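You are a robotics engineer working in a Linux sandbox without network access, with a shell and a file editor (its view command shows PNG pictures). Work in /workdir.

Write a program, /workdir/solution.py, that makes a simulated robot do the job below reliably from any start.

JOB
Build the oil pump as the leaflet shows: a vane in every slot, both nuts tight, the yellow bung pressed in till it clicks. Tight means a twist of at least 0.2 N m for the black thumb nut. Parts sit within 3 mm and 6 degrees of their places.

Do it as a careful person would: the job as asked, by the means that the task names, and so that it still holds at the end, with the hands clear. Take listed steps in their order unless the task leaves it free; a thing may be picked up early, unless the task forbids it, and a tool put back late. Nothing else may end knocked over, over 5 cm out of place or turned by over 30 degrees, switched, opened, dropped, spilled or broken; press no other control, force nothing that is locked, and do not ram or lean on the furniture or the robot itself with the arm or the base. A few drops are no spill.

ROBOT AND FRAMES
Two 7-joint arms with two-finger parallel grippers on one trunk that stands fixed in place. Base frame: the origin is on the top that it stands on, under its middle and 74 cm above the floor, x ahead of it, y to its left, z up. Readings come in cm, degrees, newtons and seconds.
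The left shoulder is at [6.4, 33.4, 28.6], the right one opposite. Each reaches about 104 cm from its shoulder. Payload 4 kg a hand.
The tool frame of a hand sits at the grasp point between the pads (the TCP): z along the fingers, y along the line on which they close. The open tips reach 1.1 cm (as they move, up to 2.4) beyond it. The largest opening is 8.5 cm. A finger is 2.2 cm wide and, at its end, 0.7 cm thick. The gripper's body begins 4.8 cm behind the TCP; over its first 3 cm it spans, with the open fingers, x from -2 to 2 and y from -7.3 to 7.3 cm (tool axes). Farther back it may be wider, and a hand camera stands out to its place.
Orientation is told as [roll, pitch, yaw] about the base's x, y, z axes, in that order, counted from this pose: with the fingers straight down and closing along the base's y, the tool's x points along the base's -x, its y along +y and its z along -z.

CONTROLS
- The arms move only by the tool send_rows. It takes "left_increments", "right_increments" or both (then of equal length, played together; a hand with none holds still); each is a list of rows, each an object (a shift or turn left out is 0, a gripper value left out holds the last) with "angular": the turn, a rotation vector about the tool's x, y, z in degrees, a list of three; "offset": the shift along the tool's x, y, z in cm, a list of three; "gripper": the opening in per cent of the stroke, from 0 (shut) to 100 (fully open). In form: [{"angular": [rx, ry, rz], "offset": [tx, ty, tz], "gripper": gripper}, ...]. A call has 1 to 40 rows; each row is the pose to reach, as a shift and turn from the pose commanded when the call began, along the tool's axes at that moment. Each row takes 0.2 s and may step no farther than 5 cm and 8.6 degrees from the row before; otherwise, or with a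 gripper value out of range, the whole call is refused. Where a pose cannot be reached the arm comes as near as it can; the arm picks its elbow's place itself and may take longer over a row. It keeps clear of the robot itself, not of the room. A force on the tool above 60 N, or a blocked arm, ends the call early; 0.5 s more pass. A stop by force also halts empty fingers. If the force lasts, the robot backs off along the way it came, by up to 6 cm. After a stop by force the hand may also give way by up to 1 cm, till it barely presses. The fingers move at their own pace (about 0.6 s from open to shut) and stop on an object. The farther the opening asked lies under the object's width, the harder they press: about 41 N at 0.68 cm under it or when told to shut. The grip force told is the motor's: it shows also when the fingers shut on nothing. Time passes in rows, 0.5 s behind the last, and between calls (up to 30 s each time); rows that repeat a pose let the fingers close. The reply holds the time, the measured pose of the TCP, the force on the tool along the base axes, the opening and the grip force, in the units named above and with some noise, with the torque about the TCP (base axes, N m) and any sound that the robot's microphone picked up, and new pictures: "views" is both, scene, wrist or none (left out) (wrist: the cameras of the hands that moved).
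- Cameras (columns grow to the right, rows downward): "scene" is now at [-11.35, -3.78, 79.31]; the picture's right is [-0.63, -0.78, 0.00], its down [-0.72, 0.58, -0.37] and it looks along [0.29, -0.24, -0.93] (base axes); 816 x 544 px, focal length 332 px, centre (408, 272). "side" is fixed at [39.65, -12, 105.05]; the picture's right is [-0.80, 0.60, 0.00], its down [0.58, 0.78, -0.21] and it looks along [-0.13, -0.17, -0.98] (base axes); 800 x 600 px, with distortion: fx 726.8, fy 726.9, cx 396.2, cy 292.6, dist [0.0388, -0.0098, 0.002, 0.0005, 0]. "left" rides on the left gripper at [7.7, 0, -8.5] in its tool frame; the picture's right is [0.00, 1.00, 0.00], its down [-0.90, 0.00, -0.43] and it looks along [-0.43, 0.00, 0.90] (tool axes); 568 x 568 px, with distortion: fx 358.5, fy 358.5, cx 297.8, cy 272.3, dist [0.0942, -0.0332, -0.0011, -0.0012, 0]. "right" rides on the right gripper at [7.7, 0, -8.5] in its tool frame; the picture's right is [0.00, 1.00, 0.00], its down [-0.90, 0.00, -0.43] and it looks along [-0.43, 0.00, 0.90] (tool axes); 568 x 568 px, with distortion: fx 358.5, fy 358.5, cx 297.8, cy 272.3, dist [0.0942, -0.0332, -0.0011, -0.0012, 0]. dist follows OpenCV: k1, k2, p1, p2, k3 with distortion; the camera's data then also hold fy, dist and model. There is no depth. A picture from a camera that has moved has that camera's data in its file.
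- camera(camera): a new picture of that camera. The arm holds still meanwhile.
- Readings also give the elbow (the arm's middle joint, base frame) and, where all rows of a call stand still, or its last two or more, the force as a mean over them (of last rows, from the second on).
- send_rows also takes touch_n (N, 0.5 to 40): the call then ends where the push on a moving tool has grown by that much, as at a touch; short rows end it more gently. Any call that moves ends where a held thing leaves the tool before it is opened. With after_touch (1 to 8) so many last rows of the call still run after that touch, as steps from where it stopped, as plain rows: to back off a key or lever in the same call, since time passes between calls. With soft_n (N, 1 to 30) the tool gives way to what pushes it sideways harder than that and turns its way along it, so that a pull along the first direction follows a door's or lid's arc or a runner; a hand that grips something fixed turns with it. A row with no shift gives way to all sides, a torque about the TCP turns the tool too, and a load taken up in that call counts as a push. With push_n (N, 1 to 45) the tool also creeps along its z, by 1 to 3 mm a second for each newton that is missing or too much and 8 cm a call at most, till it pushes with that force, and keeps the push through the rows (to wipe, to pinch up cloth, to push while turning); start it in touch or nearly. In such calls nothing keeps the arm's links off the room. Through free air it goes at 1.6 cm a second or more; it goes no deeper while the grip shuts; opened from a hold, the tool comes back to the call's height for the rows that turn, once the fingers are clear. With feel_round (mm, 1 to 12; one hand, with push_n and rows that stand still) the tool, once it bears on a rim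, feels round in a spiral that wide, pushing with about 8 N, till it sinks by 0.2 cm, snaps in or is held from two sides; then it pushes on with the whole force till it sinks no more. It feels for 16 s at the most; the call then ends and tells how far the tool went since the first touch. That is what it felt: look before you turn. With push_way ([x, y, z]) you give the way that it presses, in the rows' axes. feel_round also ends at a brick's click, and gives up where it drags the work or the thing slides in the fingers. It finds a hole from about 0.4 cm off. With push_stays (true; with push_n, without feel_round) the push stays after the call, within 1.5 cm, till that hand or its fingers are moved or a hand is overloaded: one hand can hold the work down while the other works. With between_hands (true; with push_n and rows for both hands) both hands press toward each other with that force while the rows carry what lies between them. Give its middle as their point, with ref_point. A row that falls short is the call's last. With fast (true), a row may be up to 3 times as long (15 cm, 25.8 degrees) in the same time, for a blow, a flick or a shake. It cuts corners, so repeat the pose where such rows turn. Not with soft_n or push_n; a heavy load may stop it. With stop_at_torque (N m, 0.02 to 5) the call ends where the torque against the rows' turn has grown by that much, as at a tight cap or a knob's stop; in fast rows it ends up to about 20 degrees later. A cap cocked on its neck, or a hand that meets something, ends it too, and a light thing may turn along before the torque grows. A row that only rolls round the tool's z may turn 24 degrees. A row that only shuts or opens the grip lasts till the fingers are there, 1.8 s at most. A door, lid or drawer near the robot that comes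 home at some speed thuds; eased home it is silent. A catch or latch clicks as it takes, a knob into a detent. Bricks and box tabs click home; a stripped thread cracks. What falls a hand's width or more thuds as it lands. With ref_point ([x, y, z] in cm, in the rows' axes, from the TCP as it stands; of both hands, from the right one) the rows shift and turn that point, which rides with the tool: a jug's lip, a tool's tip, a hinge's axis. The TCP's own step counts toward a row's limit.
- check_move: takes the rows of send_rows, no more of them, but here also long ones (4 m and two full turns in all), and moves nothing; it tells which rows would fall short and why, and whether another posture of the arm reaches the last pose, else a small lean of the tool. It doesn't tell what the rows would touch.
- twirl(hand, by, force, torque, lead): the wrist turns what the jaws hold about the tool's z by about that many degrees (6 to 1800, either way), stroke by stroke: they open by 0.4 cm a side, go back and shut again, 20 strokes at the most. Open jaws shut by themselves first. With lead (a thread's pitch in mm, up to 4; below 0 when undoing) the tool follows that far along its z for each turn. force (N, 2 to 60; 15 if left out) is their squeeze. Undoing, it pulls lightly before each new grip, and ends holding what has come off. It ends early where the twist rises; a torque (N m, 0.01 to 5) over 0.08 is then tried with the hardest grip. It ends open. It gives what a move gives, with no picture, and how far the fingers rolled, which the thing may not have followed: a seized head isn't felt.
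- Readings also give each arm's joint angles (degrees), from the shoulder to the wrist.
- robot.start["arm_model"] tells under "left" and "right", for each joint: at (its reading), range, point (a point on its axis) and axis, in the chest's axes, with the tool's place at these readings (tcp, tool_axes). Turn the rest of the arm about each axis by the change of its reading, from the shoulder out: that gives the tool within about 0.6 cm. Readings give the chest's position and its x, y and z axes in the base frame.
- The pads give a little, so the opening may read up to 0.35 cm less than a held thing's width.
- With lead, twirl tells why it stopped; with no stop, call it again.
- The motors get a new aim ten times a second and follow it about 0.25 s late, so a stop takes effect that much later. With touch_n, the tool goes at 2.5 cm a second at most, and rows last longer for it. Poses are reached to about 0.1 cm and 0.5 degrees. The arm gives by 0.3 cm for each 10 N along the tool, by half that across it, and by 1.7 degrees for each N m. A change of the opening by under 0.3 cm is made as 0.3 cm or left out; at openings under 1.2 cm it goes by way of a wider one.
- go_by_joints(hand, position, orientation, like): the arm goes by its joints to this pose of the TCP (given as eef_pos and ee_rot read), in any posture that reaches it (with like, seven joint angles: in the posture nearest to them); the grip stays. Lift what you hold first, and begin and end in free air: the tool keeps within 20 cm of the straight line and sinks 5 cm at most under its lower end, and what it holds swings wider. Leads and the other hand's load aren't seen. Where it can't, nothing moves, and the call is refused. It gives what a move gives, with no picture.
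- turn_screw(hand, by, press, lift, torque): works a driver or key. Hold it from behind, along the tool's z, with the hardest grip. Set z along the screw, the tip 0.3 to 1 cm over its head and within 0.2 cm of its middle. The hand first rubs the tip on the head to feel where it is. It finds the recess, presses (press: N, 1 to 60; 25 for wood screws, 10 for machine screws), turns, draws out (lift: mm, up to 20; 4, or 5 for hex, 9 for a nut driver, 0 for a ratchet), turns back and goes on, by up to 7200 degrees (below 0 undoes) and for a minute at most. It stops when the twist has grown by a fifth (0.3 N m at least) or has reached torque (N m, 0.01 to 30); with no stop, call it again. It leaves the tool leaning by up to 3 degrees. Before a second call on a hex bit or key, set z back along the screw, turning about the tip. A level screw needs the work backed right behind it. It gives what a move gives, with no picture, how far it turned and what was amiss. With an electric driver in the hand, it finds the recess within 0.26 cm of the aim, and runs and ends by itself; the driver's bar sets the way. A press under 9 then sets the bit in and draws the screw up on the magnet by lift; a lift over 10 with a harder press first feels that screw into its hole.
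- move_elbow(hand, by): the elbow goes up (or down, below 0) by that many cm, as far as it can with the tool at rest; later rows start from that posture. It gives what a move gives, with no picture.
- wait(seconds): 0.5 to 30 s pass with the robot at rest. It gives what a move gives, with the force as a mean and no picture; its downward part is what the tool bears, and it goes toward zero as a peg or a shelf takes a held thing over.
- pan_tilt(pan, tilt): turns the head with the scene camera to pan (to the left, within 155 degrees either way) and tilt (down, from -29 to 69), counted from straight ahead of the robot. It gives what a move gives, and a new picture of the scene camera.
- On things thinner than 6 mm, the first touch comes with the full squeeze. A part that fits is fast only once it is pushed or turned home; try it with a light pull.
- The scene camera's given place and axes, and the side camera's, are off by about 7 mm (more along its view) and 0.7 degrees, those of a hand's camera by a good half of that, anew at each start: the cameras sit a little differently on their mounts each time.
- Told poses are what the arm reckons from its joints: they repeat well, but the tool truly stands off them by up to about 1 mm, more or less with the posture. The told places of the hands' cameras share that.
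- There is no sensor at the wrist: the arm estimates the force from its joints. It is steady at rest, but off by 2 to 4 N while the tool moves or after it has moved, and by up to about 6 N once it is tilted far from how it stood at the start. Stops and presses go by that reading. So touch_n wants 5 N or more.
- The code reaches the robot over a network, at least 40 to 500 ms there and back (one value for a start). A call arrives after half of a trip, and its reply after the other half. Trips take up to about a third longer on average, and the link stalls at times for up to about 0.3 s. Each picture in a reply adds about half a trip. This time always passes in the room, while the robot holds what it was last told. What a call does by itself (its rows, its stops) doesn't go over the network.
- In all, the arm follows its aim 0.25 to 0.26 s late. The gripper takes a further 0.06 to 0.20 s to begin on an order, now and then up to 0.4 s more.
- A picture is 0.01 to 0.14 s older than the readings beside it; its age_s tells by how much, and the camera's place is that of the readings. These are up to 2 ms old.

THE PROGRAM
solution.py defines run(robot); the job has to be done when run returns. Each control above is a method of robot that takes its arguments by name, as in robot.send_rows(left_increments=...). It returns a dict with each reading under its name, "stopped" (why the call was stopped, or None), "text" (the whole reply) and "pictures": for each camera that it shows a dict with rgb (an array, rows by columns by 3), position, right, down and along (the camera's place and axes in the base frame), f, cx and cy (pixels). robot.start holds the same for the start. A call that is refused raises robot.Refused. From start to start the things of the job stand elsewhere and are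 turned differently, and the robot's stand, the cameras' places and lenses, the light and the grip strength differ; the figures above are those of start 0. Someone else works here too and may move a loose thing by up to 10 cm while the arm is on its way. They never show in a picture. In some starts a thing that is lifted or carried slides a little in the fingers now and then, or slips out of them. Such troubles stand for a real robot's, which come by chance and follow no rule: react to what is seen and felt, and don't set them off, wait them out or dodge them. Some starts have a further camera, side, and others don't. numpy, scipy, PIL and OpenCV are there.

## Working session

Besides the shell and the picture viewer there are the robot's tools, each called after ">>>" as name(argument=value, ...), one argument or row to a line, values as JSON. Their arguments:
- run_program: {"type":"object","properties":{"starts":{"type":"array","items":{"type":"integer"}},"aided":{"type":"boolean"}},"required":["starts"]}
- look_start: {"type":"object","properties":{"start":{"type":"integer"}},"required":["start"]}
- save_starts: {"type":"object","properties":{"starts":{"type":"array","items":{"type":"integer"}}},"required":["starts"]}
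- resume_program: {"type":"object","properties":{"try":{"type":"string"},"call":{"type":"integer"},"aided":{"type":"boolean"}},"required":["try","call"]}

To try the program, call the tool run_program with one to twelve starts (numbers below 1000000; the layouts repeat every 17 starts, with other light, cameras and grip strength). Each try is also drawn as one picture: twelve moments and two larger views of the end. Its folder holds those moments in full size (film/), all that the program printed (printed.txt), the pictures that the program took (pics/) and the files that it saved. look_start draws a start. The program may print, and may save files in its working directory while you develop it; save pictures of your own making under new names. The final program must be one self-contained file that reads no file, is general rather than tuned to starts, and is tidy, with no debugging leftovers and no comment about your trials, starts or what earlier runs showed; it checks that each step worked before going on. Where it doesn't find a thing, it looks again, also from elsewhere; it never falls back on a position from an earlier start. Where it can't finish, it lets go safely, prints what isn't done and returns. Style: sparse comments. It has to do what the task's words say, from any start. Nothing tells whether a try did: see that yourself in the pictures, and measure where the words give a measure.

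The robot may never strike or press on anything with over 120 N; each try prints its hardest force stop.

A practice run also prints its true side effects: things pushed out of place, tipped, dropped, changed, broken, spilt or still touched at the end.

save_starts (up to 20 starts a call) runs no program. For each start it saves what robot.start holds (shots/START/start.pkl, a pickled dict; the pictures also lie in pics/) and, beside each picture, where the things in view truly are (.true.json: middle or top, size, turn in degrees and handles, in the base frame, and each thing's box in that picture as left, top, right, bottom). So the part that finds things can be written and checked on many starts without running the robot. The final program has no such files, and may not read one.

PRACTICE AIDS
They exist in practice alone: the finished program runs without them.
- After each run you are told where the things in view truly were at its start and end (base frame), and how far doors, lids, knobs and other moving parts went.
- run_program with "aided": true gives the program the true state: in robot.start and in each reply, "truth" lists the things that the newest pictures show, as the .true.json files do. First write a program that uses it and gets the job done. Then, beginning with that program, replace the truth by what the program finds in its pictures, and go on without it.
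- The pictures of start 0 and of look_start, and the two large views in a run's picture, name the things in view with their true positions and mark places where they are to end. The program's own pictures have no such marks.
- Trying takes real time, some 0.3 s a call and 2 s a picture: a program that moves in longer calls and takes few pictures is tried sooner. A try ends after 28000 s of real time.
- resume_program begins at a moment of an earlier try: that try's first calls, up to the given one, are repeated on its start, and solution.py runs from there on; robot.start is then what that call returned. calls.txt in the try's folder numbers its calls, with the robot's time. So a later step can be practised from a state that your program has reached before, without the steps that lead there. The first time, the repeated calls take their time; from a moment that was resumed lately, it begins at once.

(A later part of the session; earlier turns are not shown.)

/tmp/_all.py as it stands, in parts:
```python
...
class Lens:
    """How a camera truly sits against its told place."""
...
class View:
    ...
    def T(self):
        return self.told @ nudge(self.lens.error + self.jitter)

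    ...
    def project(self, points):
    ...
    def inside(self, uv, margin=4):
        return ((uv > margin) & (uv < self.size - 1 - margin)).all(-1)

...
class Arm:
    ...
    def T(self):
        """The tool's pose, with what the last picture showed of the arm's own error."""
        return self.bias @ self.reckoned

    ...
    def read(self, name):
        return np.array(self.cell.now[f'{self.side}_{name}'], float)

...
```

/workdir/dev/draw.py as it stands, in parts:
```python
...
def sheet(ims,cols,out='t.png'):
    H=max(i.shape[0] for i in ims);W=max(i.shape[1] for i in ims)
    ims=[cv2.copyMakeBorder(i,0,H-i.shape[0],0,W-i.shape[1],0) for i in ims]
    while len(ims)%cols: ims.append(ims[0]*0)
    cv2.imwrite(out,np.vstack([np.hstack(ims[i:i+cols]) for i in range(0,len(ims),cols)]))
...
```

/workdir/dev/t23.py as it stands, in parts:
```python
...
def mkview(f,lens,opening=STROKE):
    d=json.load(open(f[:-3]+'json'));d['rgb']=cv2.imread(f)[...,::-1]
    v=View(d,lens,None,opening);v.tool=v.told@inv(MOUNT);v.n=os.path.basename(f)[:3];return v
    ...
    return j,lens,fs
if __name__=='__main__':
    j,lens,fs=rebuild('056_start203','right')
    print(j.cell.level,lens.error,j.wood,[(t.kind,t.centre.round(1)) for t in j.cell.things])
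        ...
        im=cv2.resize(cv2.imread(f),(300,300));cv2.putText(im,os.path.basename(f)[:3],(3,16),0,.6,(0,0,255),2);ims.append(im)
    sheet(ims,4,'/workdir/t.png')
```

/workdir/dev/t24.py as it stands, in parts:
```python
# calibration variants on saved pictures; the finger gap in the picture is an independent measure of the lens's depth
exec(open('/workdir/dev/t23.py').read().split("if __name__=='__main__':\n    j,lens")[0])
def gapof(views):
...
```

>>> run_program(
  starts=[206,207,208,209,210,211],
)

```text
start 206: the program ran to its end; ended at 1426 s after 566 calls; force stops 0; side effects: none; picture: runs/058_start206/film.png
truly, at the start (base frame, cm): port plate middle [15.0, 77.5, 2.2], turned -90.0 degrees; port plate middle [24.0, 77.5, 2.2], turned -90.0 degrees; pump rotor middle [20.2, 40.9, 1.2], turned 177.0 degrees; cam ring middle [8.8, 64.5, 1.2], turned 120.0 degrees; pump vane middle [16.5, 30.2, 1.8], turned 0.0 degrees; pump vane middle [16.5, 26.0, 1.8], turned 0.0 degrees; pump vane middle [16.5, 21.8, 1.8], turned 0.0 degrees; pump vane middle [24.0, 30.2, 1.8], turned 0.0 degrees; pump vane middle [24.0, 26.0, 1.8], turned 0.0 degrees; pump vane middle [24.0, 21.8, 1.8], turned 0.0 degrees; pump cover middle [2.2, 46.8, 0.9], turned -172.0 degrees; black thumb nut middle [20.3, 62.9, 0.8], turned 54.0 degrees; black thumb nut middle [20.2, 32.0, 0.8], turned -172.0 degrees; priming bung middle [6.9, 21.0, 1.0], turned -158.0 degrees; pump leaflet middle [47.6, 50.5, 13.3], turned -83.0 degrees; pen pot middle [52.0, 13.0, 4.9], turned -90.0 degrees
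truly, at the end (base frame, cm): port plate middle [18.5, 51.0, 3.1], turned 90.0 degrees; port plate middle [18.5, 50.9, 6.1], turned 90.0 degrees; pump rotor middle [18.5, 51.0, 4.6], turned -150.0 degrees; cam ring middle [18.5, 50.9, 4.6], turned 90.0 degrees; pump vane middle [17.2, 51.7, 4.6], turned 150.0 degrees; pump vane middle [19.9, 50.2, 4.6], turned -30.0 degrees; pump vane middle [18.5, 49.4, 4.6], turned -90.0 degrees; pump vane middle [19.7, 51.7, 4.6], turned 30.0 degrees; pump vane middle [18.5, 52.6, 4.6], turned 90.0 degrees; pump vane middle [17.2, 50.2, 4.6], turned 30.0 degrees; pump cover middle [18.5, 51.0, 7.2], turned 90.0 degrees; black thumb nut middle [18.5, 47.0, 8.3], turned -3.0 degrees; black thumb nut middle [18.5, 55.0, 8.3], turned 59.0 degrees; priming bung middle [18.5, 51.0, 8.2], turned -91.0 degrees; box leaflet middle [44.9, -25.0, 13.3], turned -90.0 degrees; pump leaflet middle [47.6, 50.5, 13.3], turned -83.0 degrees
truly, parts that move: spares box left side turns from 90 (shut) to 0 (open) degrees: 0 at the start, 0 to 0 on the way, 0 at the end; spares box inner wall turns from 90 (shut) to 0 (open) degrees: 0 at the start, 0 to 0 on the way, 0 at the end; spares box right front ear turns from 90 (shut) to 0 (open) degrees: -0 at the start, -0 to -0 on the way, -0 at the end; spares box left front ear turns from 90 (shut) to 0 (open) degrees: -0 at the start, -0 to -0 on the way, -0 at the end; spares box wall top turns from 90 (shut) to 0 (open) degrees: -0 at the start, -0 to -0 on the way, -0 at the end

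start 207: the program ran to its end; ended at 1144 s after 471 calls; force stops 0; side effects: none; picture: runs/058_start207/film.png
truly, at the start (base frame, cm): port plate middle [15.0, 77.5, 2.2], turned -90.0 degrees; port plate middle [24.0, 77.5, 2.2], turned -90.0 degrees; pump rotor middle [6.9, 44.1, 1.2], turned 118.0 degrees; cam ring middle [3.8, 69.3, 1.2], turned 104.0 degrees; pump vane middle [16.5, 30.2, 1.8], turned 0.0 degrees; pump vane middle [16.5, 26.0, 1.8], turned 0.0 degrees; pump vane middle [16.5, 21.8, 1.8], turned 0.0 degrees; pump vane middle [24.0, 30.2, 1.8], turned 0.0 degrees; pump vane middle [24.0, 26.0, 1.8], turned 0.0 degrees; pump vane middle [24.0, 21.8, 1.8], turned 0.0 degrees; pump cover middle [19.7, 13.3, 0.9], turned 77.0 degrees; black thumb nut middle [16.7, 63.5, 0.8], turned -114.0 degrees; black thumb nut middle [33.3, 29.9, 0.8], turned 135.0 degrees; priming bung middle [13.4, 27.1, 1.0], turned -116.0 degrees; pen pot middle [52.0, 13.0, 4.9], turned -90.0 degrees; spares box left front ear middle [23.9, -8.2, 0.2], turned to -0.0 degrees (shut 90.0, open 0.0)
truly, at the end (base frame, cm): port plate middle [18.5, 51.0, 3.1], turned 90.0 degrees; port plate middle [18.5, 51.0, 6.1], turned 90.0 degrees; pump rotor middle [18.5, 51.0, 4.6], turned 150.0 degrees; cam ring middle [18.5, 51.0, 4.6], turned -90.0 degrees; pump vane middle [17.3, 51.8, 4.6], turned 150.0 degrees; pump vane middle [18.5, 52.5, 4.6], turned 89.0 degrees; pump vane middle [19.9, 50.2, 4.6], turned -30.0 degrees; pump vane middle [19.8, 51.8, 4.6], turned 29.0 degrees; pump vane middle [17.1, 50.3, 4.6], turned 30.0 degrees; pump vane middle [18.5, 49.5, 4.6], turned 89.0 degrees; pump cover middle [18.5, 51.0, 7.2], turned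 -90.0 degrees; black thumb nut middle [18.5, 55.0, 8.3], turned -153.0 degrees; black thumb nut middle [18.5, 47.0, 8.3], turned 50.0 degrees; priming bung middle [18.5, 51.0, 8.2], turned 13.0 degrees; box leaflet middle [44.9, -25.0, 13.3], turned -90.0 degrees; pump leaflet middle [40.7, 60.6, 13.3], turned -96.0 degrees
truly, parts that move: spares box left front ear turns from 90 (shut) to 0 (open) degrees: -0 at the start, -0 to -0 on the way, -0 at the end; spares box left back ear turns from 90 (shut) to 0 (open) degrees: 0 at the start, 0 to 0 on the way, 0 at the end; spares box inner wall turns from 90 (shut) to 0 (open) degrees: 0 at the start, 0 to 0 on the way, 0 at the end; spares box right front ear turns from 90 (shut) to 0 (open) degrees: -0 at the start, -0 to -0 on the way, -0 at the end; spares box wall top turns from 90 (shut) to 0 (open) degrees: -0 at the start, -0 to -0 on the way, -0 at the end

start 208: the program ran to its end; ended at 1239 s after 493 calls; force stops 0; side effects: none; picture: runs/058_start208/film.png
truly, at the start (base frame, cm): port plate middle [20.0, -72.5, 2.2], turned 90.0 degrees; port plate middle [11.0, -72.5, 2.2], turned 90.0 degrees; pump rotor middle [8.7, -52.7, 1.2], turned 46.0 degrees; cam ring middle [30.7, -73.6, 1.2], turned 82.0 degrees; pump vane middle [18.5, -25.2, 1.8], turned -180.0 degrees; pump vane middle [18.5, -21.0, 1.8], turned -180.0 degrees; pump vane middle [18.5, -16.8, 1.8], turned -180.0 degrees; pump vane middle [11.0, -25.2, 1.8], turned -180.0 degrees; pump vane middle [11.0, -21.0, 1.8], turned -180.0 degrees; pump vane middle [11.0, -16.8, 1.8], turned -180.0 degrees; pump cover middle [16.6, -58.6, 0.9], turned 97.0 degrees; black thumb nut middle [17.6,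 -11.4, 0.8], turned 80.0 degrees; black thumb nut middle [25.7, -32.7, 0.8], turned -42.0 degrees; priming bung middle [28.3, -38.7, 1.0], turned -138.0 degrees
truly, at the end (base frame, cm): port plate middle [16.5, -46.0, 6.1], turned -90.0 degrees; port plate middle [16.5, -46.0, 3.1], turned 90.0 degrees; pump rotor middle [16.5, -46.0, 4.6], turned 30.0 degrees; cam ring middle [16.5, -46.0, 4.6], turned -90.0 degrees; pump vane middle [16.5, -47.6, 4.6], turned 90.0 degrees; pump vane middle [16.5, -44.5, 4.6], turned 90.0 degrees; pump vane middle [17.9, -46.8, 4.6], turned 151.0 degrees; pump vane middle [17.9, -45.2, 4.6], turned -150.0 degrees; pump vane middle [15.1, -45.2, 4.6], turned 148.0 degrees; pump vane middle [15.2, -46.8, 4.6], turned -150.0 degrees; pump cover middle [16.6, -46.0, 7.2], turned 90.0 degrees; black thumb nut middle [16.5, -42.0, 8.3], turned 158.0 degrees; black thumb nut middle [16.5, -50.0, 8.3], turned 136.0 degrees; priming bung middle [16.5, -46.0, 8.2], turned -161.0 degrees; spares box right side middle [30.9, 23.3, 0.2], turned to 0.0 degrees (shut 90.0, open 0.0); spares box middle [21.0, 23.3, 0.2], turned 0.0 degrees
truly, parts that move: spares box right side turns from 90 (shut) to 0 (open) degrees: 0 at the start, 0 to 0 on the way, 0 at the end; spares box inner wall turns from 90 (shut) to 0 (open) degrees: 0 at the start, 0 to 0 on the way, 0 at the end; spares box wall top turns from 90 (shut) to 0 (open) degrees: -0 at the start, -0 to -0 on the way, -0 at the end; spares box left front ear turns from 90 (shut) to 0 (open) degrees: -0 at the start, -0 to -0 on the way, -0 at the end

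start 209: the program ran to its end; ended at 1398 s after 533 calls; force stops 1, the hardest at 60 N; side effects: none; picture: runs/058_start209/film.png
truly, at the start (base frame, cm): port plate middle [20.0, -72.5, 2.2], turned 90.0 degrees; port plate middle [11.0, -72.5, 2.2], turned 90.0 degrees; pump rotor middle [26.2, -46.2, 1.2], turned 1.0 degrees; cam ring middle [33.2, -63.0, 1.2], turned -94.0 degrees; pump vane middle [18.5, -25.2, 1.8], turned -180.0 degrees; pump vane middle [18.5, -21.0, 1.8], turned -180.0 degrees; pump vane middle [18.5, -16.8, 1.8], turned -180.0 degrees; pump vane middle [11.0, -25.2, 1.8], turned -180.0 degrees; pump vane middle [11.0, -21.0, 1.8], turned -180.0 degrees; pump vane middle [11.0, -16.8, 1.8], turned -180.0 degrees; pump cover middle [25.6, -30.3, 0.9], turned 67.0 degrees; black thumb nut middle [16.9, -32.6, 0.8], turned 84.0 degrees; black thumb nut middle [36.0, -15.8, 0.8], turned -153.0 degrees; priming bung middle [7.2, -43.9, 1.0], turned -128.0 degrees
truly, at the end (base frame, cm): port plate middle [16.5, -46.0, 6.1], turned -90.0 degrees; port plate middle [16.5, -46.0, 3.1], turned 90.0 degrees; pump rotor middle [16.5, -46.0, 4.6], turned 30.0 degrees; cam ring middle [16.5, -46.0, 4.6], turned 90.0 degrees; pump vane middle [16.5, -47.5, 4.6], turned 90.0 degrees; pump vane middle [16.5, -44.5, 4.6], turned 90.0 degrees; pump vane middle [17.8, -46.8, 4.6], turned 149.0 degrees; pump vane middle [15.2, -45.2, 4.6], turned 148.0 degrees; pump cover middle [16.5, -46.0, 7.2], turned -90.0 degrees; black thumb nut middle [16.5, -50.0, 8.3], turned -163.0 degrees; black thumb nut middle [16.5, -42.0, 8.3], turned -41.0 degrees; priming bung middle [16.5, -46.0, 8.2], turned -137.0 degrees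; spares box right back ear middle [30.9, 33.2, 0.2], turned to 0.0 degrees (shut 90.0, open 0.0); spares box right side middle [30.9, 23.3, 0.2], turned to 0.0 degrees (shut 90.0, open 0.0); spares box right lid wing middle [29.9, 42.9, 0.2], turned to 0.0 degrees (shut 90.0, open 0.0); spares box back wall middle [21.0, 33.3, 0.2], turned to -0.0 degrees (shut 90.0, open 0.0)
truly, parts that move: spares box right back ear turns from 90 (shut) to 0 (open) degrees: 0 at the start, 0 to 0 on the way, 0 at the end; spares box right side turns from 90 (shut) to 0 (open) degrees: 0 at the start, 0 to 0 on the way, 0 at the end; spares box inner wall turns from 90 (shut) to 0 (open) degrees: 0 at the start, 0 to 0 on the way, 0 at the end; spares box wall top turns from 90 (shut) to 0 (open) degrees: -0 at the start, -0 to -0 on the way, -0 at the end; spares box left front ear turns from 90 (shut) to 0 (open) degrees: -0 at the start, -0 to -0 on the way, -0 at the end; spares box right front ear turns from 90 (shut) to 0 (open) degrees: -0 at the start, -0 to -0 on the way, -0 at the end; spares box right lid wing turns from 90 (shut) to 0 (open) degrees: 0 at the start, 0 to 0 on the way, 0 at the end; spares box back wall turns from 90 (shut) to 0 (open) degrees: -0 at the start, -0 to -0 on the way, -0 at the end

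start 210: the program ran to its end; ended at 1348 s after 536 calls; force stops 0; side effects: none; picture: runs/058_start210/film.png
truly, at the start (base frame, cm): port plate middle [15.0, 77.5, 2.2], turned -90.0 degrees; port plate middle [24.0, 77.5, 2.2], turned -90.0 degrees; pump rotor middle [1.8, 68.9, 1.2], turned -143.0 degrees; cam ring middle [27.7, 54.2, 1.2], turned 167.0 degrees; pump vane middle [16.5, 30.2, 1.8], turned 0.0 degrees; pump vane middle [16.5, 26.0, 1.8], turned 0.0 degrees; pump vane middle [16.5, 21.8, 1.8], turned 0.0 degrees; pump vane middle [24.0, 30.2, 1.8], turned 0.0 degrees; pump vane middle [24.0, 26.0, 1.8], turned 0.0 degrees; pump vane middle [24.0, 21.8, 1.8], turned 0.0 degrees; pump cover middle [9.1, 43.1, 0.9], turned 4.0 degrees; black thumb nut middle [5.7, 53.7, 0.8], turned 25.0 degrees; black thumb nut middle [23.3, 38.8, 0.8], turned 92.0 degrees; priming bung middle [32.9, 21.1, 1.0], turned 144.0 degrees; pump leaflet middle [49.1, 48.3, 13.3], turned -87.0 degrees; pen pot middle [52.0, 13.0, 4.9], turned -90.0 degrees
truly, at the end (base frame, cm): port plate middle [18.6, 51.0, 3.1], turned 90.0 degrees; port plate middle [18.5, 51.0, 6.1], turned 90.0 degrees; pump rotor middle [18.5, 51.0, 4.6], turned 90.0 degrees; cam ring middle [18.5, 51.0, 4.6], turned -90.0 degrees; pump vane middle [17.2, 51.7, 4.6], turned 150.0 degrees; pump vane middle [18.5, 52.5, 4.6], turned 90.0 degrees; pump vane middle [19.8, 50.2, 4.6], turned -31.0 degrees; pump vane middle [19.9, 51.7, 4.6], turned 30.0 degrees; pump vane middle [17.1, 50.2, 4.6], turned 30.0 degrees; pump vane middle [18.5, 49.4, 4.6], turned 90.0 degrees; pump cover middle [18.5, 51.0, 7.2], turned -90.0 degrees; black thumb nut middle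 [18.5, 47.0, 8.3], turned -129.0 degrees; black thumb nut middle [18.5, 55.0, 8.3], turned 37.0 degrees; priming bung middle [18.5, 51.0, 8.2], turned -6.0 degrees; box leaflet middle [44.9, -25.0, 13.3], turned -90.0 degrees; pump leaflet middle [49.1, 48.3, 13.3], turned -87.0 degrees
truly, parts that move: spares box left back ear turns from 90 (shut) to 0 (open) degrees: 0 at the start, 0 to 0 on the way, 0 at the end; spares box inner wall turns from 90 (shut) to 0 (open) degrees: 0 at the start, 0 to 0 on the way, 0 at the end; spares box right front ear turns from 90 (shut) to 0 (open) degrees: -0 at the start, -0 to -0 on the way, -0 at the end; spares box wall top turns from 90 (shut) to 0 (open) degrees: -0 at the start, -0 to -0 on the way, -0 at the end

start 211: the program ran to its end; ended at 1311 s after 537 calls; force stops 0; side effects: none; picture: runs/058_start211/film.png
truly, at the start (base frame, cm): port plate middle [20.0, -72.5, 2.2], turned 90.0 degrees; port plate middle [11.0, -72.5, 2.2], turned 90.0 degrees; pump rotor middle [8.4, -51.4, 1.2], turned 148.0 degrees; cam ring middle [28.2, -46.8, 1.2], turned -39.0 degrees; pump vane middle [18.5, -25.2, 1.8], turned -180.0 degrees; pump vane middle [18.5, -21.0, 1.8], turned -180.0 degrees; pump vane middle [18.5, -16.8, 1.8], turned -180.0 degrees; pump vane middle [11.0, -25.2, 1.8], turned -180.0 degrees; pump vane middle [11.0, -21.0, 1.8], turned -180.0 degrees; pump vane middle [11.0, -16.8, 1.8], turned -180.0 degrees; pump cover middle [18.2, -60.9, 0.9], turned -117.0 degrees; black thumb nut middle [36.5, -58.8, 0.8], turned 137.0 degrees; black thumb nut middle [22.9, -34.5, 0.8], turned 128.0 degrees; priming bung middle [24.4, -15.7, 1.0], turned -71.0 degrees
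truly, at the end (base frame, cm): port plate middle [16.4, -46.0, 6.1], turned -90.0 degrees; port plate middle [16.5, -46.0, 3.1], turned 90.0 degrees; pump rotor middle [16.5, -46.0, 4.6], turned 150.0 degrees; cam ring middle [16.4, -46.0, 4.6], turned -90.0 degrees; pump vane middle [16.5, -47.7, 4.6], turned 90.0 degrees; pump vane middle [16.5, -44.5, 4.6], turned 90.0 degrees; pump vane middle [15.1, -46.8, 4.6], turned 29.0 degrees; pump vane middle [17.8, -45.2, 4.6], turned -149.0 degrees; pump vane middle [17.7, -46.8, 4.6], turned 150.0 degrees; pump vane middle [15.2, -45.3, 4.6], turned 148.0 degrees; pump cover middle [16.5, -46.0, 7.2], turned -90.0 degrees; black thumb nut middle [16.5, -42.0, 8.3], turned -91.0 degrees; black thumb nut middle [16.5, -50.0, 8.3], turned -85.0 degrees; priming bung middle [16.5, -46.0, 8.2], turned 64.0 degrees; spares box right side middle [30.9, 23.3, 0.2], turned to 0.0 degrees (shut 90.0, open 0.0); spares box middle [21.0, 23.3, 0.2], turned 0.0 degrees
truly, parts that move: spares box right side turns from 90 (shut) to 0 (open) degrees: 0 at the start, 0 to 0 on the way, 0 at the end; spares box inner wall turns from 90 (shut) to 0 (open) degrees: 0 at the start, 0 to 0 on the way, 0 at the end; spares box wall top turns from 90 (shut) to 0 (open) degrees: -0 at the start, -0 to -0 on the way, -0 at the end; spares box left front ear turns from 90 (shut) to 0 (open) degrees: -0 at the start, -0 to -0 on the way, -0 at the end; spares box right back ear turns from 90 (shut) to 0 (open) degrees: 0 at the start, 0 to 0 on the way, 0 at the end
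```

```bash
cd /workdir && cat runs/058_start2*/printed.txt; cat > dev/t25.py <<'E'
# crops of the pump from a clean run's pictures, within a time window
exec(open('/workdir/dev/t23.py').read().split("if __name__=='__main__':\n    j,lens")[0])
ims=[]
for arg in sys.argv[1:]:
    run,t0,t1,count=arg.split(':');k=int(run.split('start')[1])%17
    x,y,side=(16.5,-36,'right') if k in (0,8,14,16) else (16.5,-46,'right') if k in (1,4,5,7,12,15) else (18.5,51,'left')
    fs=sorted(glob.glob(f'/workdir/runs/{run}/pics/*.png'));fs=[f for f in fs if '/000_' not in f]
    calls=[l.split() for l in open(f'/workdir/runs/{run}/calls.txt') if 'camera' in l];p=np.array([x,y,6.]);got=[]
    for f,c in zip(fs,calls):
        if float(t0)<float(c[1])<float(t1):
            v=mkview(f,Lens());d=np.linalg.norm(p-v.T[:3,3])
            if v.inside(v.project(p),40) and d<30:
                uv=v.project(p);h=5.5*v.focal[0]/d;s=100/h;M=np.array([[s,0,100-s*uv[0]],[0,s,100-s*uv[1]]])
                got.append(cv2.warpAffine(v.rgb[...,::-1],M,(200,200),flags=cv2.INTER_CUBIC));cv2.putText(got[-1],f'{run[-3:]} #{c[0]} {float(c[1]):.0f}s',(3,14),0,.45,(0,0,255),1)
    ims+=got[-int(count):]
sheet(ims,6,'/workdir/t.png')
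E
python3 dev/t25.py 058_start209:380:640:12; awk '{d=$2-p;p=$2; printf "%s:%.1f%s ",$1,d,substr($4,1,1)}' runs/058_start209/calls.txt | cut -d' ' -f 290-533
```

```text
290:0.3c 291:1.3s 292:2.0s 293:3.4s 294:1.6s 295:1.4s 296:1.2s 297:1.6s 298:3.3s 299:1.9g 300:6.4g 301:1.3g 302:0.3c 303:2.6s 304:1.0s 305:0.3c 306:5.0s 307:5.0s 308:5.4s 309:5.0s 310:5.0s 311:5.0s 312:1.2s 313:0.3c 314:5.5s 315:5.0s 316:5.0s 317:5.1s 318:4.9s 319:5.0s 320:1.2s 321:0.3c 322:5.0s 323:5.0s 324:5.2s 325:5.0s 326:5.2s 327:5.0s 328:1.2s 329:0.3c 330:5.2s 331:5.0s 332:5.0s 333:4.9s 334:6.0s 335:6.1s 336:1.2s 337:0.3c 338:5.4s 339:5.0s 340:5.0s 341:5.1s 342:5.1s 343:5.0s 344:1.2s 345:0.3c 346:5.3s 347:5.0s 348:5.0s 349:5.0s 350:5.2s 351:4.9s 352:1.3s 353:0.2c 354:2.3s 355:3.2g 356:1.6s 357:0.3c 358:2.4s 359:1.2s 360:1.2s 361:1.2s 362:1.2s 363:1.2s 364:1.0s 365:1.2s 366:1.2s 367:1.2s 368:1.2s 369:1.4s 370:1.1s 371:1.2s 372:1.2s 373:1.2s 374:1.2s 375:3.2s 376:1.4s 377:1.8s 378:1.6g 379:4.8g 380:4.9g 381:0.3c 382:1.6s 383:1.0s 384:2.8s 385:1.2s 386:1.8s 387:1.3g 388:9.7g 389:8.8g 390:1.5g 391:1.1s 392:0.3c 393:1.4s 394:2.0s 395:3.4s 396:1.5s 397:1.4s 398:1.2s 399:1.6s 400:3.3s 401:1.9g 402:16.2g 403:1.4g 404:0.3c 405:2.4s 406:1.0s 407:0.3c 408:5.5s 409:5.9s 410:5.3s 411:5.4s 412:5.2s 413:5.4s 414:1.2s 415:0.2c 416:5.6s 417:5.4s 418:5.0s 419:5.8s 420:5.2s 421:5.4s 422:1.2s 423:0.3c 424:5.4s 425:5.4s 426:5.0s 427:5.4s 428:5.0s 429:5.4s 430:1.2s 431:0.3c 432:5.4s 433:5.5s 434:5.2s 435:5.4s 436:5.2s 437:5.5s 438:1.2s 439:0.3c 440:5.2s 441:5.4s 442:5.4s 443:5.0s 444:4.8s 445:4.8s 446:2.8s 447:0.3c 448:5.0s 449:4.8s 450:3.0s 451:1.2s 452:3.4s 453:2.5g 454:0.3c 455:2.4s 456:1.0s 457:0.3c 458:5.4s 459:5.4s 460:5.2s 461:5.9s 462:4.9s 463:5.5s 464:1.2s 465:0.3c 466:5.5s 467:4.8s 468:3.9s 469:3.8s 470:2.2s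 471:1.6s 472:2.5s 473:0.3c 474:2.0s 475:2.5g 476:7.9g 477:1.9g 478:1.4s 479:0.3c 480:2.4s 481:1.2s 482:1.2s 483:1.2s 484:1.1s 485:1.2s 486:1.2s 487:1.2s 488:1.2s 489:1.2s 490:1.2s 491:1.1s 492:1.2s 493:1.2s 494:3.2s 495:1.4s 496:1.8s 497:2.2g 498:8.9g 499:1.6g 500:0.3c 501:1.8s 502:1.0s 503:2.7s 504:1.5s 505:1.8s 506:2.6g 507:1.8g 508:1.2s 509:0.3c 510:1.3s 511:2.6s 512:2.8s 513:2.1s 514:1.7s 515:1.4s 516:0.3c 517:9.0g 
```

View /workdir/t.png

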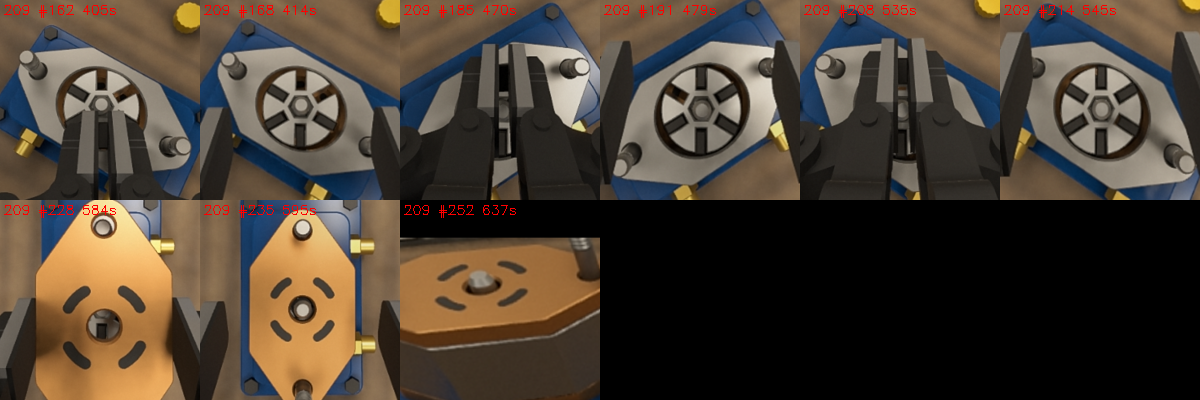

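>>> run_program(
  starts=[212,213,214,215,216,217],
)

```text
start 212: the program ran to its end; ended at 1729 s after 712 calls; force stops 0; side effects: none; picture: runs/059_start212/film.png
truly, at the start (base frame, cm): port plate middle [20.0, -62.5, 2.2], turned 90.0 degrees; port plate middle [11.0, -62.5, 2.2], turned 90.0 degrees; pump rotor middle [29.9, -56.5, 1.2], turned -175.0 degrees; cam ring middle [29.9, -41.6, 1.2], turned 3.0 degrees; pump vane middle [18.5, -15.2, 1.8], turned -180.0 degrees; pump vane middle [18.5, -11.0, 1.8], turned -180.0 degrees; pump vane middle [18.5, -6.8, 1.8], turned -180.0 degrees; pump vane middle [11.0, -15.2, 1.8], turned -180.0 degrees; pump vane middle [11.0, -11.0, 1.8], turned -180.0 degrees; pump vane middle [11.0, -6.8, 1.8], turned -180.0 degrees; pump cover middle [12.1, -48.0, 0.9], turned -3.0 degrees; black thumb nut middle [2.7, -15.4, 0.8], turned 63.0 degrees; black thumb nut middle [19.9, 1.1, 0.8], turned 176.0 degrees; priming bung middle [11.5, -23.2, 1.0], turned -125.0 degrees
truly, at the end (base frame, cm): port plate middle [16.5, -36.0, 3.1], turned 90.0 degrees; port plate middle [16.5, -36.0, 6.1], turned 89.0 degrees; pump rotor middle [16.5, -36.0, 4.6], turned -151.0 degrees; cam ring middle [16.5, -36.0, 4.6], turned -90.0 degrees; pump vane middle [16.5, -34.5, 4.6], turned 89.0 degrees; pump vane middle [17.9, -36.8, 4.6], turned 150.0 degrees; pump vane middle [17.8, -35.2, 4.6], turned -151.0 degrees; pump vane middle [15.2, -35.2, 4.6], turned 149.0 degrees; pump vane middle [15.2, -36.7, 4.6], turned 29.0 degrees; pump vane middle [16.5, -37.6, 4.6], turned 90.0 degrees; pump cover middle [16.5, -36.0, 7.2], turned 90.0 degrees; black thumb nut middle [16.5, -32.0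, 8.3], turned -93.0 degrees; black thumb nut middle [16.5, -40.0, 8.3], turned -132.0 degrees; priming bung middle [16.5, -36.0, 8.2], turned 29.0 degrees
truly, parts that move: spares box inner wall turns from 90 (shut) to 0 (open) degrees: 0 at the start, 0 to 0 on the way, 0 at the end; spares box right front ear turns from 90 (shut) to 0 (open) degrees: -0 at the start, -0 to -0 on the way, -0 at the end; spares box right side turns from 90 (shut) to 0 (open) degrees: 0 at the start, 0 to 0 on the way, 0 at the end; spares box left front ear turns from 90 (shut) to 0 (open) degrees: -0 at the start, -0 to -0 on the way, -0 at the end; spares box front wall turns from 90 (shut) to 0 (open) degrees: -0 at the start, -0 to -0 on the way, -0 at the end; spares box wall top turns from 90 (shut) to 0 (open) degrees: -0 at the start, -0 to -0 on the way, -0 at the end

start 213: the program ran to its end; ended at 1171 s after 495 calls; force stops 0; side effects: none; picture: runs/059_start213/film.png
truly, at the start (base frame, cm): port plate middle [15.0, 77.5, 2.2], turned -90.0 degrees; port plate middle [24.0, 77.5, 2.2], turned -90.0 degrees; pump rotor middle [3.4, 66.7, 1.2], turned 109.0 degrees; cam ring middle [18.2, 64.9, 1.2], turned -175.0 degrees; pump vane middle [16.5, 30.2, 1.8], turned 0.0 degrees; pump vane middle [16.5, 26.0, 1.8], turned 0.0 degrees; pump vane middle [16.5, 21.8, 1.8], turned 0.0 degrees; pump vane middle [24.0, 30.2, 1.8], turned 0.0 degrees; pump vane middle [24.0, 26.0, 1.8], turned 0.0 degrees; pump vane middle [24.0, 21.8, 1.8], turned 0.0 degrees; pump cover middle [8.7, 53.8, 0.9], turned -72.0 degrees; black thumb nut middle [12.2, 12.3, 0.8], turned 7.0 degrees; black thumb nut middle [25.0, 39.0, 0.8], turned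 -13.0 degrees; priming bung middle [20.3, 20.3, 1.0], turned -160.0 degrees; pump leaflet middle [46.0, 56.6, 13.3], turned -98.0 degrees; pen pot middle [52.0, 13.0, 4.9], turned -90.0 degrees
truly, at the end (base frame, cm): port plate middle [18.5, 51.0, 3.1], turned 90.0 degrees; port plate middle [18.5, 51.0, 6.1], turned 90.0 degrees; pump rotor middle [18.5, 51.0, 4.6], turned -30.0 degrees; cam ring middle [18.5, 51.0, 4.6], turned -90.0 degrees; pump vane middle [17.2, 51.8, 4.6], turned 149.0 degrees; pump vane middle [18.5, 49.4, 4.6], turned 88.0 degrees; pump vane middle [19.8, 50.2, 4.6], turned -31.0 degrees; pump vane middle [19.8, 51.8, 4.6], turned 29.0 degrees; pump vane middle [18.5, 52.7, 4.6], turned 89.0 degrees; pump vane middle [17.1, 50.2, 4.6], turned 26.0 degrees; pump cover middle [18.5, 51.0, 7.2], turned -90.0 degrees; black thumb nut middle [18.5, 47.0, 8.3], turned -5.0 degrees; black thumb nut middle [18.5, 55.0, 8.3], turned 25.0 degrees; priming bung middle [18.5, 51.0, 8.2], turned -43.0 degrees; box leaflet middle [44.9, -25.0, 13.3], turned -90.0 degrees; pump leaflet middle [46.0, 56.6, 13.3], turned -98.0 degrees
truly, parts that move: spares box left back ear turns from 90 (shut) to 0 (open) degrees: 0 at the start, 0 to 0 on the way, 0 at the end; spares box inner wall turns from 90 (shut) to 0 (open) degrees: 0 at the start, 0 to 0 on the way, 0 at the end; spares box right front ear turns from 90 (shut) to 0 (open) degrees: -0 at the start, -0 to -0 on the way, -0 at the end; spares box wall top turns from 90 (shut) to 0 (open) degrees: -0 at the start, -0 to -0 on the way, -0 at the end

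start 214: the program ran to its end; ended at 1179 s after 482 calls; force stops 0; side effects: none; picture: runs/059_start214/film.png
truly, at the start (base frame, cm): port plate middle [15.0, 77.5, 2.2], turned -90.0 degrees; port plate middle [24.0, 77.5, 2.2], turned -90.0 degrees; pump rotor middle [24.8, 51.4, 1.2], turned -53.0 degrees; cam ring middle [2.8, 68.1, 1.2], turned -3.0 degrees; pump vane middle [16.5, 30.2, 1.8], turned 0.0 degrees; pump vane middle [16.5, 26.0, 1.8], turned 0.0 degrees; pump vane middle [16.5, 21.8, 1.8], turned 0.0 degrees; pump vane middle [24.0, 30.2, 1.8], turned 0.0 degrees; pump vane middle [24.0, 26.0, 1.8], turned 0.0 degrees; pump vane middle [24.0, 21.8, 1.8], turned 0.0 degrees; pump cover middle [25.7, 65.0, 0.9], turned 131.0 degrees; black thumb nut middle [31.8, 19.5, 0.8], turned 107.0 degrees; black thumb nut middle [17.6, 41.7, 0.8], turned -123.0 degrees; priming bung middle [-1.7, 27.9, 1.0], turned 82.0 degrees; pen pot middle [52.0, 13.0, 4.9], turned -90.0 degrees; spares box left front ear middle [23.9, -8.2, 0.2], turned to -0.0 degrees (shut 90.0, open 0.0)
truly, at the end (base frame, cm): port plate middle [18.5, 51.0, 6.1], turned 90.0 degrees; port plate middle [18.5, 51.0, 3.1], turned 90.0 degrees; pump rotor middle [18.5, 51.0, 4.6], turned 90.0 degrees; cam ring middle [18.5, 51.0, 4.6], turned 90.0 degrees; pump vane middle [17.2, 51.8, 4.6], turned 149.0 degrees; pump vane middle [18.5, 49.4, 4.6], turned 90.0 degrees; pump vane middle [19.8, 50.3, 4.6], turned -30.0 degrees; pump vane middle [19.8, 51.8, 4.6], turned 30.0 degrees; pump vane middle [18.5, 52.5, 4.6], turned 89.0 degrees; pump vane middle [17.2, 50.2, 4.6], turned 30.0 degrees; pump cover middle [18.5, 51.0, 7.2], turned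 -90.0 degrees; black thumb nut middle [18.5, 47.0, 8.3], turned 160.0 degrees; black thumb nut middle [18.5, 55.0, 8.3], turned -72.0 degrees; priming bung middle [18.5, 51.0, 8.2], turned 30.0 degrees; box leaflet middle [44.9, -25.0, 13.3], turned -90.0 degrees; spares box left back ear middle [23.9, -28.2, 0.2], turned to 0.0 degrees (shut 90.0, open 0.0)
truly, parts that move: spares box left front ear turns from 90 (shut) to 0 (open) degrees: -0 at the start, -0 to -0 on the way, -0 at the end; spares box left side turns from 90 (shut) to 0 (open) degrees: 0 at the start, 0 to 0 on the way, 0 at the end; spares box inner wall turns from 90 (shut) to 0 (open) degrees: 0 at the start, 0 to 0 on the way, 0 at the end; spares box right front ear turns from 90 (shut) to 0 (open) degrees: -0 at the start, -0 to -0 on the way, -0 at the end; spares box wall top turns from 90 (shut) to 0 (open) degrees: -0 at the start, -0 to -0 on the way, -0 at the end; spares box left back ear turns from 90 (shut) to 0 (open) degrees: 0 at the start, 0 to 0 on the way, 0 at the end

start 215: the program ran to its end; ended at 1130 s after 485 calls; force stops 0; side effects: none; picture: runs/059_start215/film.png
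truly, at the start (base frame, cm): port plate middle [15.0, 77.5, 2.2], turned -90.0 degrees; port plate middle [24.0, 77.5, 2.2], turned -90.0 degrees; pump rotor middle [10.1, 56.1, 1.2], turned 159.0 degrees; cam ring middle [9.1, 66.6, 1.2], turned 16.0 degrees; pump vane middle [16.5, 30.2, 1.8], turned 0.0 degrees; pump vane middle [16.5, 26.0, 1.8], turned 0.0 degrees; pump vane middle [16.5, 21.8, 1.8], turned 0.0 degrees; pump vane middle [24.0, 30.2, 1.8], turned 0.0 degrees; pump vane middle [24.0, 26.0, 1.8], turned 0.0 degrees; pump vane middle [24.0, 21.8, 1.8], turned 0.0 degrees; pump cover middle [4.6, 45.0, 0.9], turned 161.0 degrees; black thumb nut middle [3.7, 20.8, 0.8], turned 141.0 degrees; black thumb nut middle [24.3, 47.5, 0.8], turned -69.0 degrees; priming bung middle [-2.3, 62.3, 1.0], turned 116.0 degrees; pen pot middle [52.0, 13.0, 4.9], turned -90.0 degrees; spares box left front ear middle [23.9, -8.2, 0.2], turned to -0.0 degrees (shut 90.0, open 0.0)
truly, at the end (base frame, cm): port plate middle [18.5, 50.9, 6.1], turned 90.0 degrees; port plate middle [18.5, 51.0, 3.1], turned 90.0 degrees; pump rotor middle [18.5, 51.0, 4.6], turned 89.0 degrees; cam ring middle [18.5, 50.9, 4.6], turned 90.0 degrees; pump vane middle [17.2, 51.8, 4.6], turned 149.0 degrees; pump vane middle [18.5, 52.5, 4.6], turned 90.0 degrees; pump vane middle [19.8, 50.2, 4.6], turned -31.0 degrees; pump vane middle [19.8, 51.7, 4.6], turned 29.0 degrees; pump vane middle [17.2, 50.3, 4.6], turned 30.0 degrees; pump vane middle [18.5, 49.4, 4.6], turned 89.0 degrees; pump cover middle [18.5, 51.0, 7.2], turned 89.0 degrees; black thumb nut middle [18.5, 47.0, 8.3], turned 177.0 degrees; black thumb nut middle [18.5, 55.0, 8.3], turned -98.0 degrees;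 priming bung middle [18.5, 51.0, 8.2], turned 1.0 degrees; box leaflet middle [44.9, -25.0, 13.3], turned -90.0 degrees; pump leaflet middle [42.9, 52.0, 13.3], turned -87.0 degrees
truly, parts that move: spares box left front ear turns from 90 (shut) to 0 (open) degrees: -0 at the start, -0 to -0 on the way, -0 at the end; spares box left lid wing turns from 90 (shut) to 0 (open) degrees: 0 at the start, 0 to 0 on the way, 0 at the end; spares box inner wall turns from 90 (shut) to 0 (open) degrees: 0 at the start, 0 to 0 on the way, 0 at the end; spares box right front ear turns from 90 (shut) to 0 (open) degrees: -0 at the start, -0 to -0 on the way, -0 at the end; spares box wall top turns from 90 (shut) to 0 (open) degrees: -0 at the start, -0 to -0 on the way, -0 at the end; spares box left back ear turns from 90 (shut) to 0 (open) degrees: 0 at the start, 0 to 0 on the way, 0 at the end

start 216: the program ran to its end; ended at 1139 s after 486 calls; force stops 0; side effects: none; picture: runs/059_start216/film.png
truly, at the start (base frame, cm): port plate middle [20.0, -72.5, 2.2], turned 90.0 degrees; port plate middle [11.0, -72.5, 2.2], turned 90.0 degrees; pump rotor middle [3.2, -43.4, 1.2], turned 175.0 degrees; cam ring middle [33.5, -70.6, 1.2], turned 136.0 degrees; pump vane middle [18.5, -25.2, 1.8], turned -180.0 degrees; pump vane middle [18.5, -21.0, 1.8], turned -180.0 degrees; pump vane middle [18.5, -16.8, 1.8], turned -180.0 degrees; pump vane middle [11.0, -25.2, 1.8], turned -180.0 degrees; pump vane middle [11.0, -21.0, 1.8], turned -180.0 degrees; pump vane middle [11.0, -16.8, 1.8], turned -180.0 degrees; pump cover middle [8.0, -60.2, 0.9], turned 74.0 degrees; black thumb nut middle [21.2, -59.5, 0.8], turned -103.0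 degrees; black thumb nut middle [24.5, -40.4, 0.8], turned -105.0 degrees; priming bung middle [24.0, -14.8, 1.0], turned 7.0 degrees; pump leaflet middle [-13.0, -50.6, 13.3], turned 86.0 degrees; spares box right front ear middle [30.9, 13.2, 0.2], turned to -0.0 degrees (shut 90.0, open 0.0)
truly, at the end (base frame, cm): port plate middle [16.5, -46.0, 6.1], turned -90.0 degrees; port plate middle [16.5, -46.0, 3.1], turned 90.0 degrees; pump rotor middle [16.5, -46.0, 4.6], turned -151.0 degrees; cam ring middle [16.5, -46.0, 4.6], turned -90.0 degrees; pump vane middle [16.5, -47.5, 4.6], turned 90.0 degrees; pump vane middle [16.5, -44.2, 4.6], turned 89.0 degrees; pump vane middle [17.9, -46.8, 4.6], turned 149.0 degrees; pump vane middle [17.9, -45.2, 4.6], turned -151.0 degrees; pump vane middle [15.2, -45.2, 4.6], turned 149.0 degrees; pump vane middle [15.2, -46.8, 4.6], turned -150.0 degrees; pump cover middle [16.5, -46.0, 7.2], turned 90.0 degrees; black thumb nut middle [16.5, -42.0, 8.3], turned -118.0 degrees; black thumb nut middle [16.5, -50.0, 8.3], turned 92.0 degrees; priming bung middle [16.5, -46.0, 8.2], turned -75.0 degrees; spares box right back ear middle [30.9, 33.2, 0.2], turned to 0.0 degrees (shut 90.0, open 0.0); spares box right side middle [30.9, 23.3, 0.2], turned to 0.0 degrees (shut 90.0, open 0.0)
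truly, parts that move: spares box right front ear turns from 90 (shut) to 0 (open) degrees: -0 at the start, -0 to -0 on the way, -0 at the end; spares box right back ear turns from 90 (shut) to 0 (open) degrees: 0 at the start, 0 to 0 on the way, 0 at the end; spares box right side turns from 90 (shut) to 0 (open) degrees: 0 at the start, 0 to 0 on the way, 0 at the end; spares box inner wall turns from 90 (shut) to 0 (open) degrees: 0 at the start, 0 to 0 on the way, 0 at the end; spares box wall top turns from 90 (shut) to 0 (open) degrees: -0 at the start, -0 to -0 on the way, -0 at the end; spares box left front ear turns from 90 (shut) to 0 (open) degrees: -0 at the start, -0 to -0 on the way, -0 at the end

start 217: the program ran to its end; ended at 1355 s after 520 calls; force stops 0; side effects: none; picture: runs/059_start217/film.png
truly, at the start (base frame, cm): port plate middle [15.0, 77.5, 2.2], turned -90.0 degrees; port plate middle [24.0, 77.5, 2.2], turned -90.0 degrees; pump rotor middle [10.6, 44.1, 1.2], turned -89.0 degrees; cam ring middle [26.5, 62.9, 1.2], turned -4.0 degrees; pump vane middle [16.5, 30.2, 1.8], turned 0.0 degrees; pump vane middle [16.5, 26.0, 1.8], turned 0.0 degrees; pump vane middle [16.5, 21.8, 1.8], turned 0.0 degrees; pump vane middle [24.0, 30.2, 1.8], turned 0.0 degrees; pump vane middle [24.0, 26.0, 1.8], turned 0.0 degrees; pump vane middle [24.0, 21.8, 1.8], turned 0.0 degrees; pump cover middle [11.9, 63.6, 0.9], turned -140.0 degrees; black thumb nut middle [-2.8, 46.2, 0.8], turned 59.0 degrees; black thumb nut middle [11.8, 25.4, 0.8], turned 84.0 degrees; priming bung middle [25.5, 10.3, 1.0], turned 16.0 degrees; pen pot middle [52.0, 13.0, 4.9], turned -90.0 degrees; spares box left front ear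 middle [23.9, -8.2, 0.2], turned to -0.0 degrees (shut 90.0, open 0.0)
truly, at the end (base frame, cm): port plate middle [18.5, 51.0, 3.1], turned 90.0 degrees; port plate middle [18.5, 51.0, 6.1], turned 89.0 degrees; cam ring middle [18.5, 51.0, 4.6], turned -90.0 degrees; pump vane middle [17.2, 51.8, 4.6], turned 150.0 degrees; pump vane middle [18.5, 49.4, 4.6], turned 92.0 degrees; pump vane middle [19.8, 50.3, 4.6], turned -28.0 degrees; pump vane middle [19.8, 51.7, 4.6], turned 29.0 degrees; pump vane middle [18.6, 52.5, 4.6], turned 90.0 degrees; pump vane middle [17.2, 50.2, 4.6], turned 30.0 degrees; pump cover middle [18.5, 51.0, 7.2], turned -90.0 degrees; black thumb nut middle [18.5, 55.0, 8.3], turned 10.0 degrees; black thumb nut middle [18.5, 47.0, 8.3], turned 51.0 degrees; priming bung middle [18.5, 51.0, 8.2], turned 103.0 degrees; box leaflet middle [44.9, -25.0, 13.3], turned -90.0 degrees; pump leaflet middle [46.2, 52.8, 13.3], turned -82.0 degrees; spares box left back ear middle [23.9, -28.2, 0.2], turned to 0.0 degrees (shut 90.0, open 0.0)
truly, parts that move: spares box left front ear turns from 90 (shut) to 0 (open) degrees: -0 at the start, -0 to -0 on the way, -0 at the end; spares box left back ear turns from 90 (shut) to 0 (open) degrees: 0 at the start, 0 to 0 on the way, 0 at the end; spares box inner wall turns from 90 (shut) to 0 (open) degrees: 0 at the start, 0 to 0 on the way, 0 at the end; spares box right front ear turns from 90 (shut) to 0 (open) degrees: -0 at the start, -0 to -0 on the way, -0 at the end; spares box wall top turns from 90 (shut) to 0 (open) degrees: -0 at the start, -0 to -0 on the way, -0 at the end
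```

```bash
cd /workdir && cp solution.py dev/final_candidate.py && md5sum solution.py runs/058_start206/solution.py runs/059_start217/solution.py && cat runs/059_start2*/printed.txt
```

```text
ea6713e3a2c962e729df85107a63d271  solution.py
ea6713e3a2c962e729df85107a63d271  runs/058_start206/solution.py
ea6713e3a2c962e729df85107a63d271  runs/059_start217/solution.py
```

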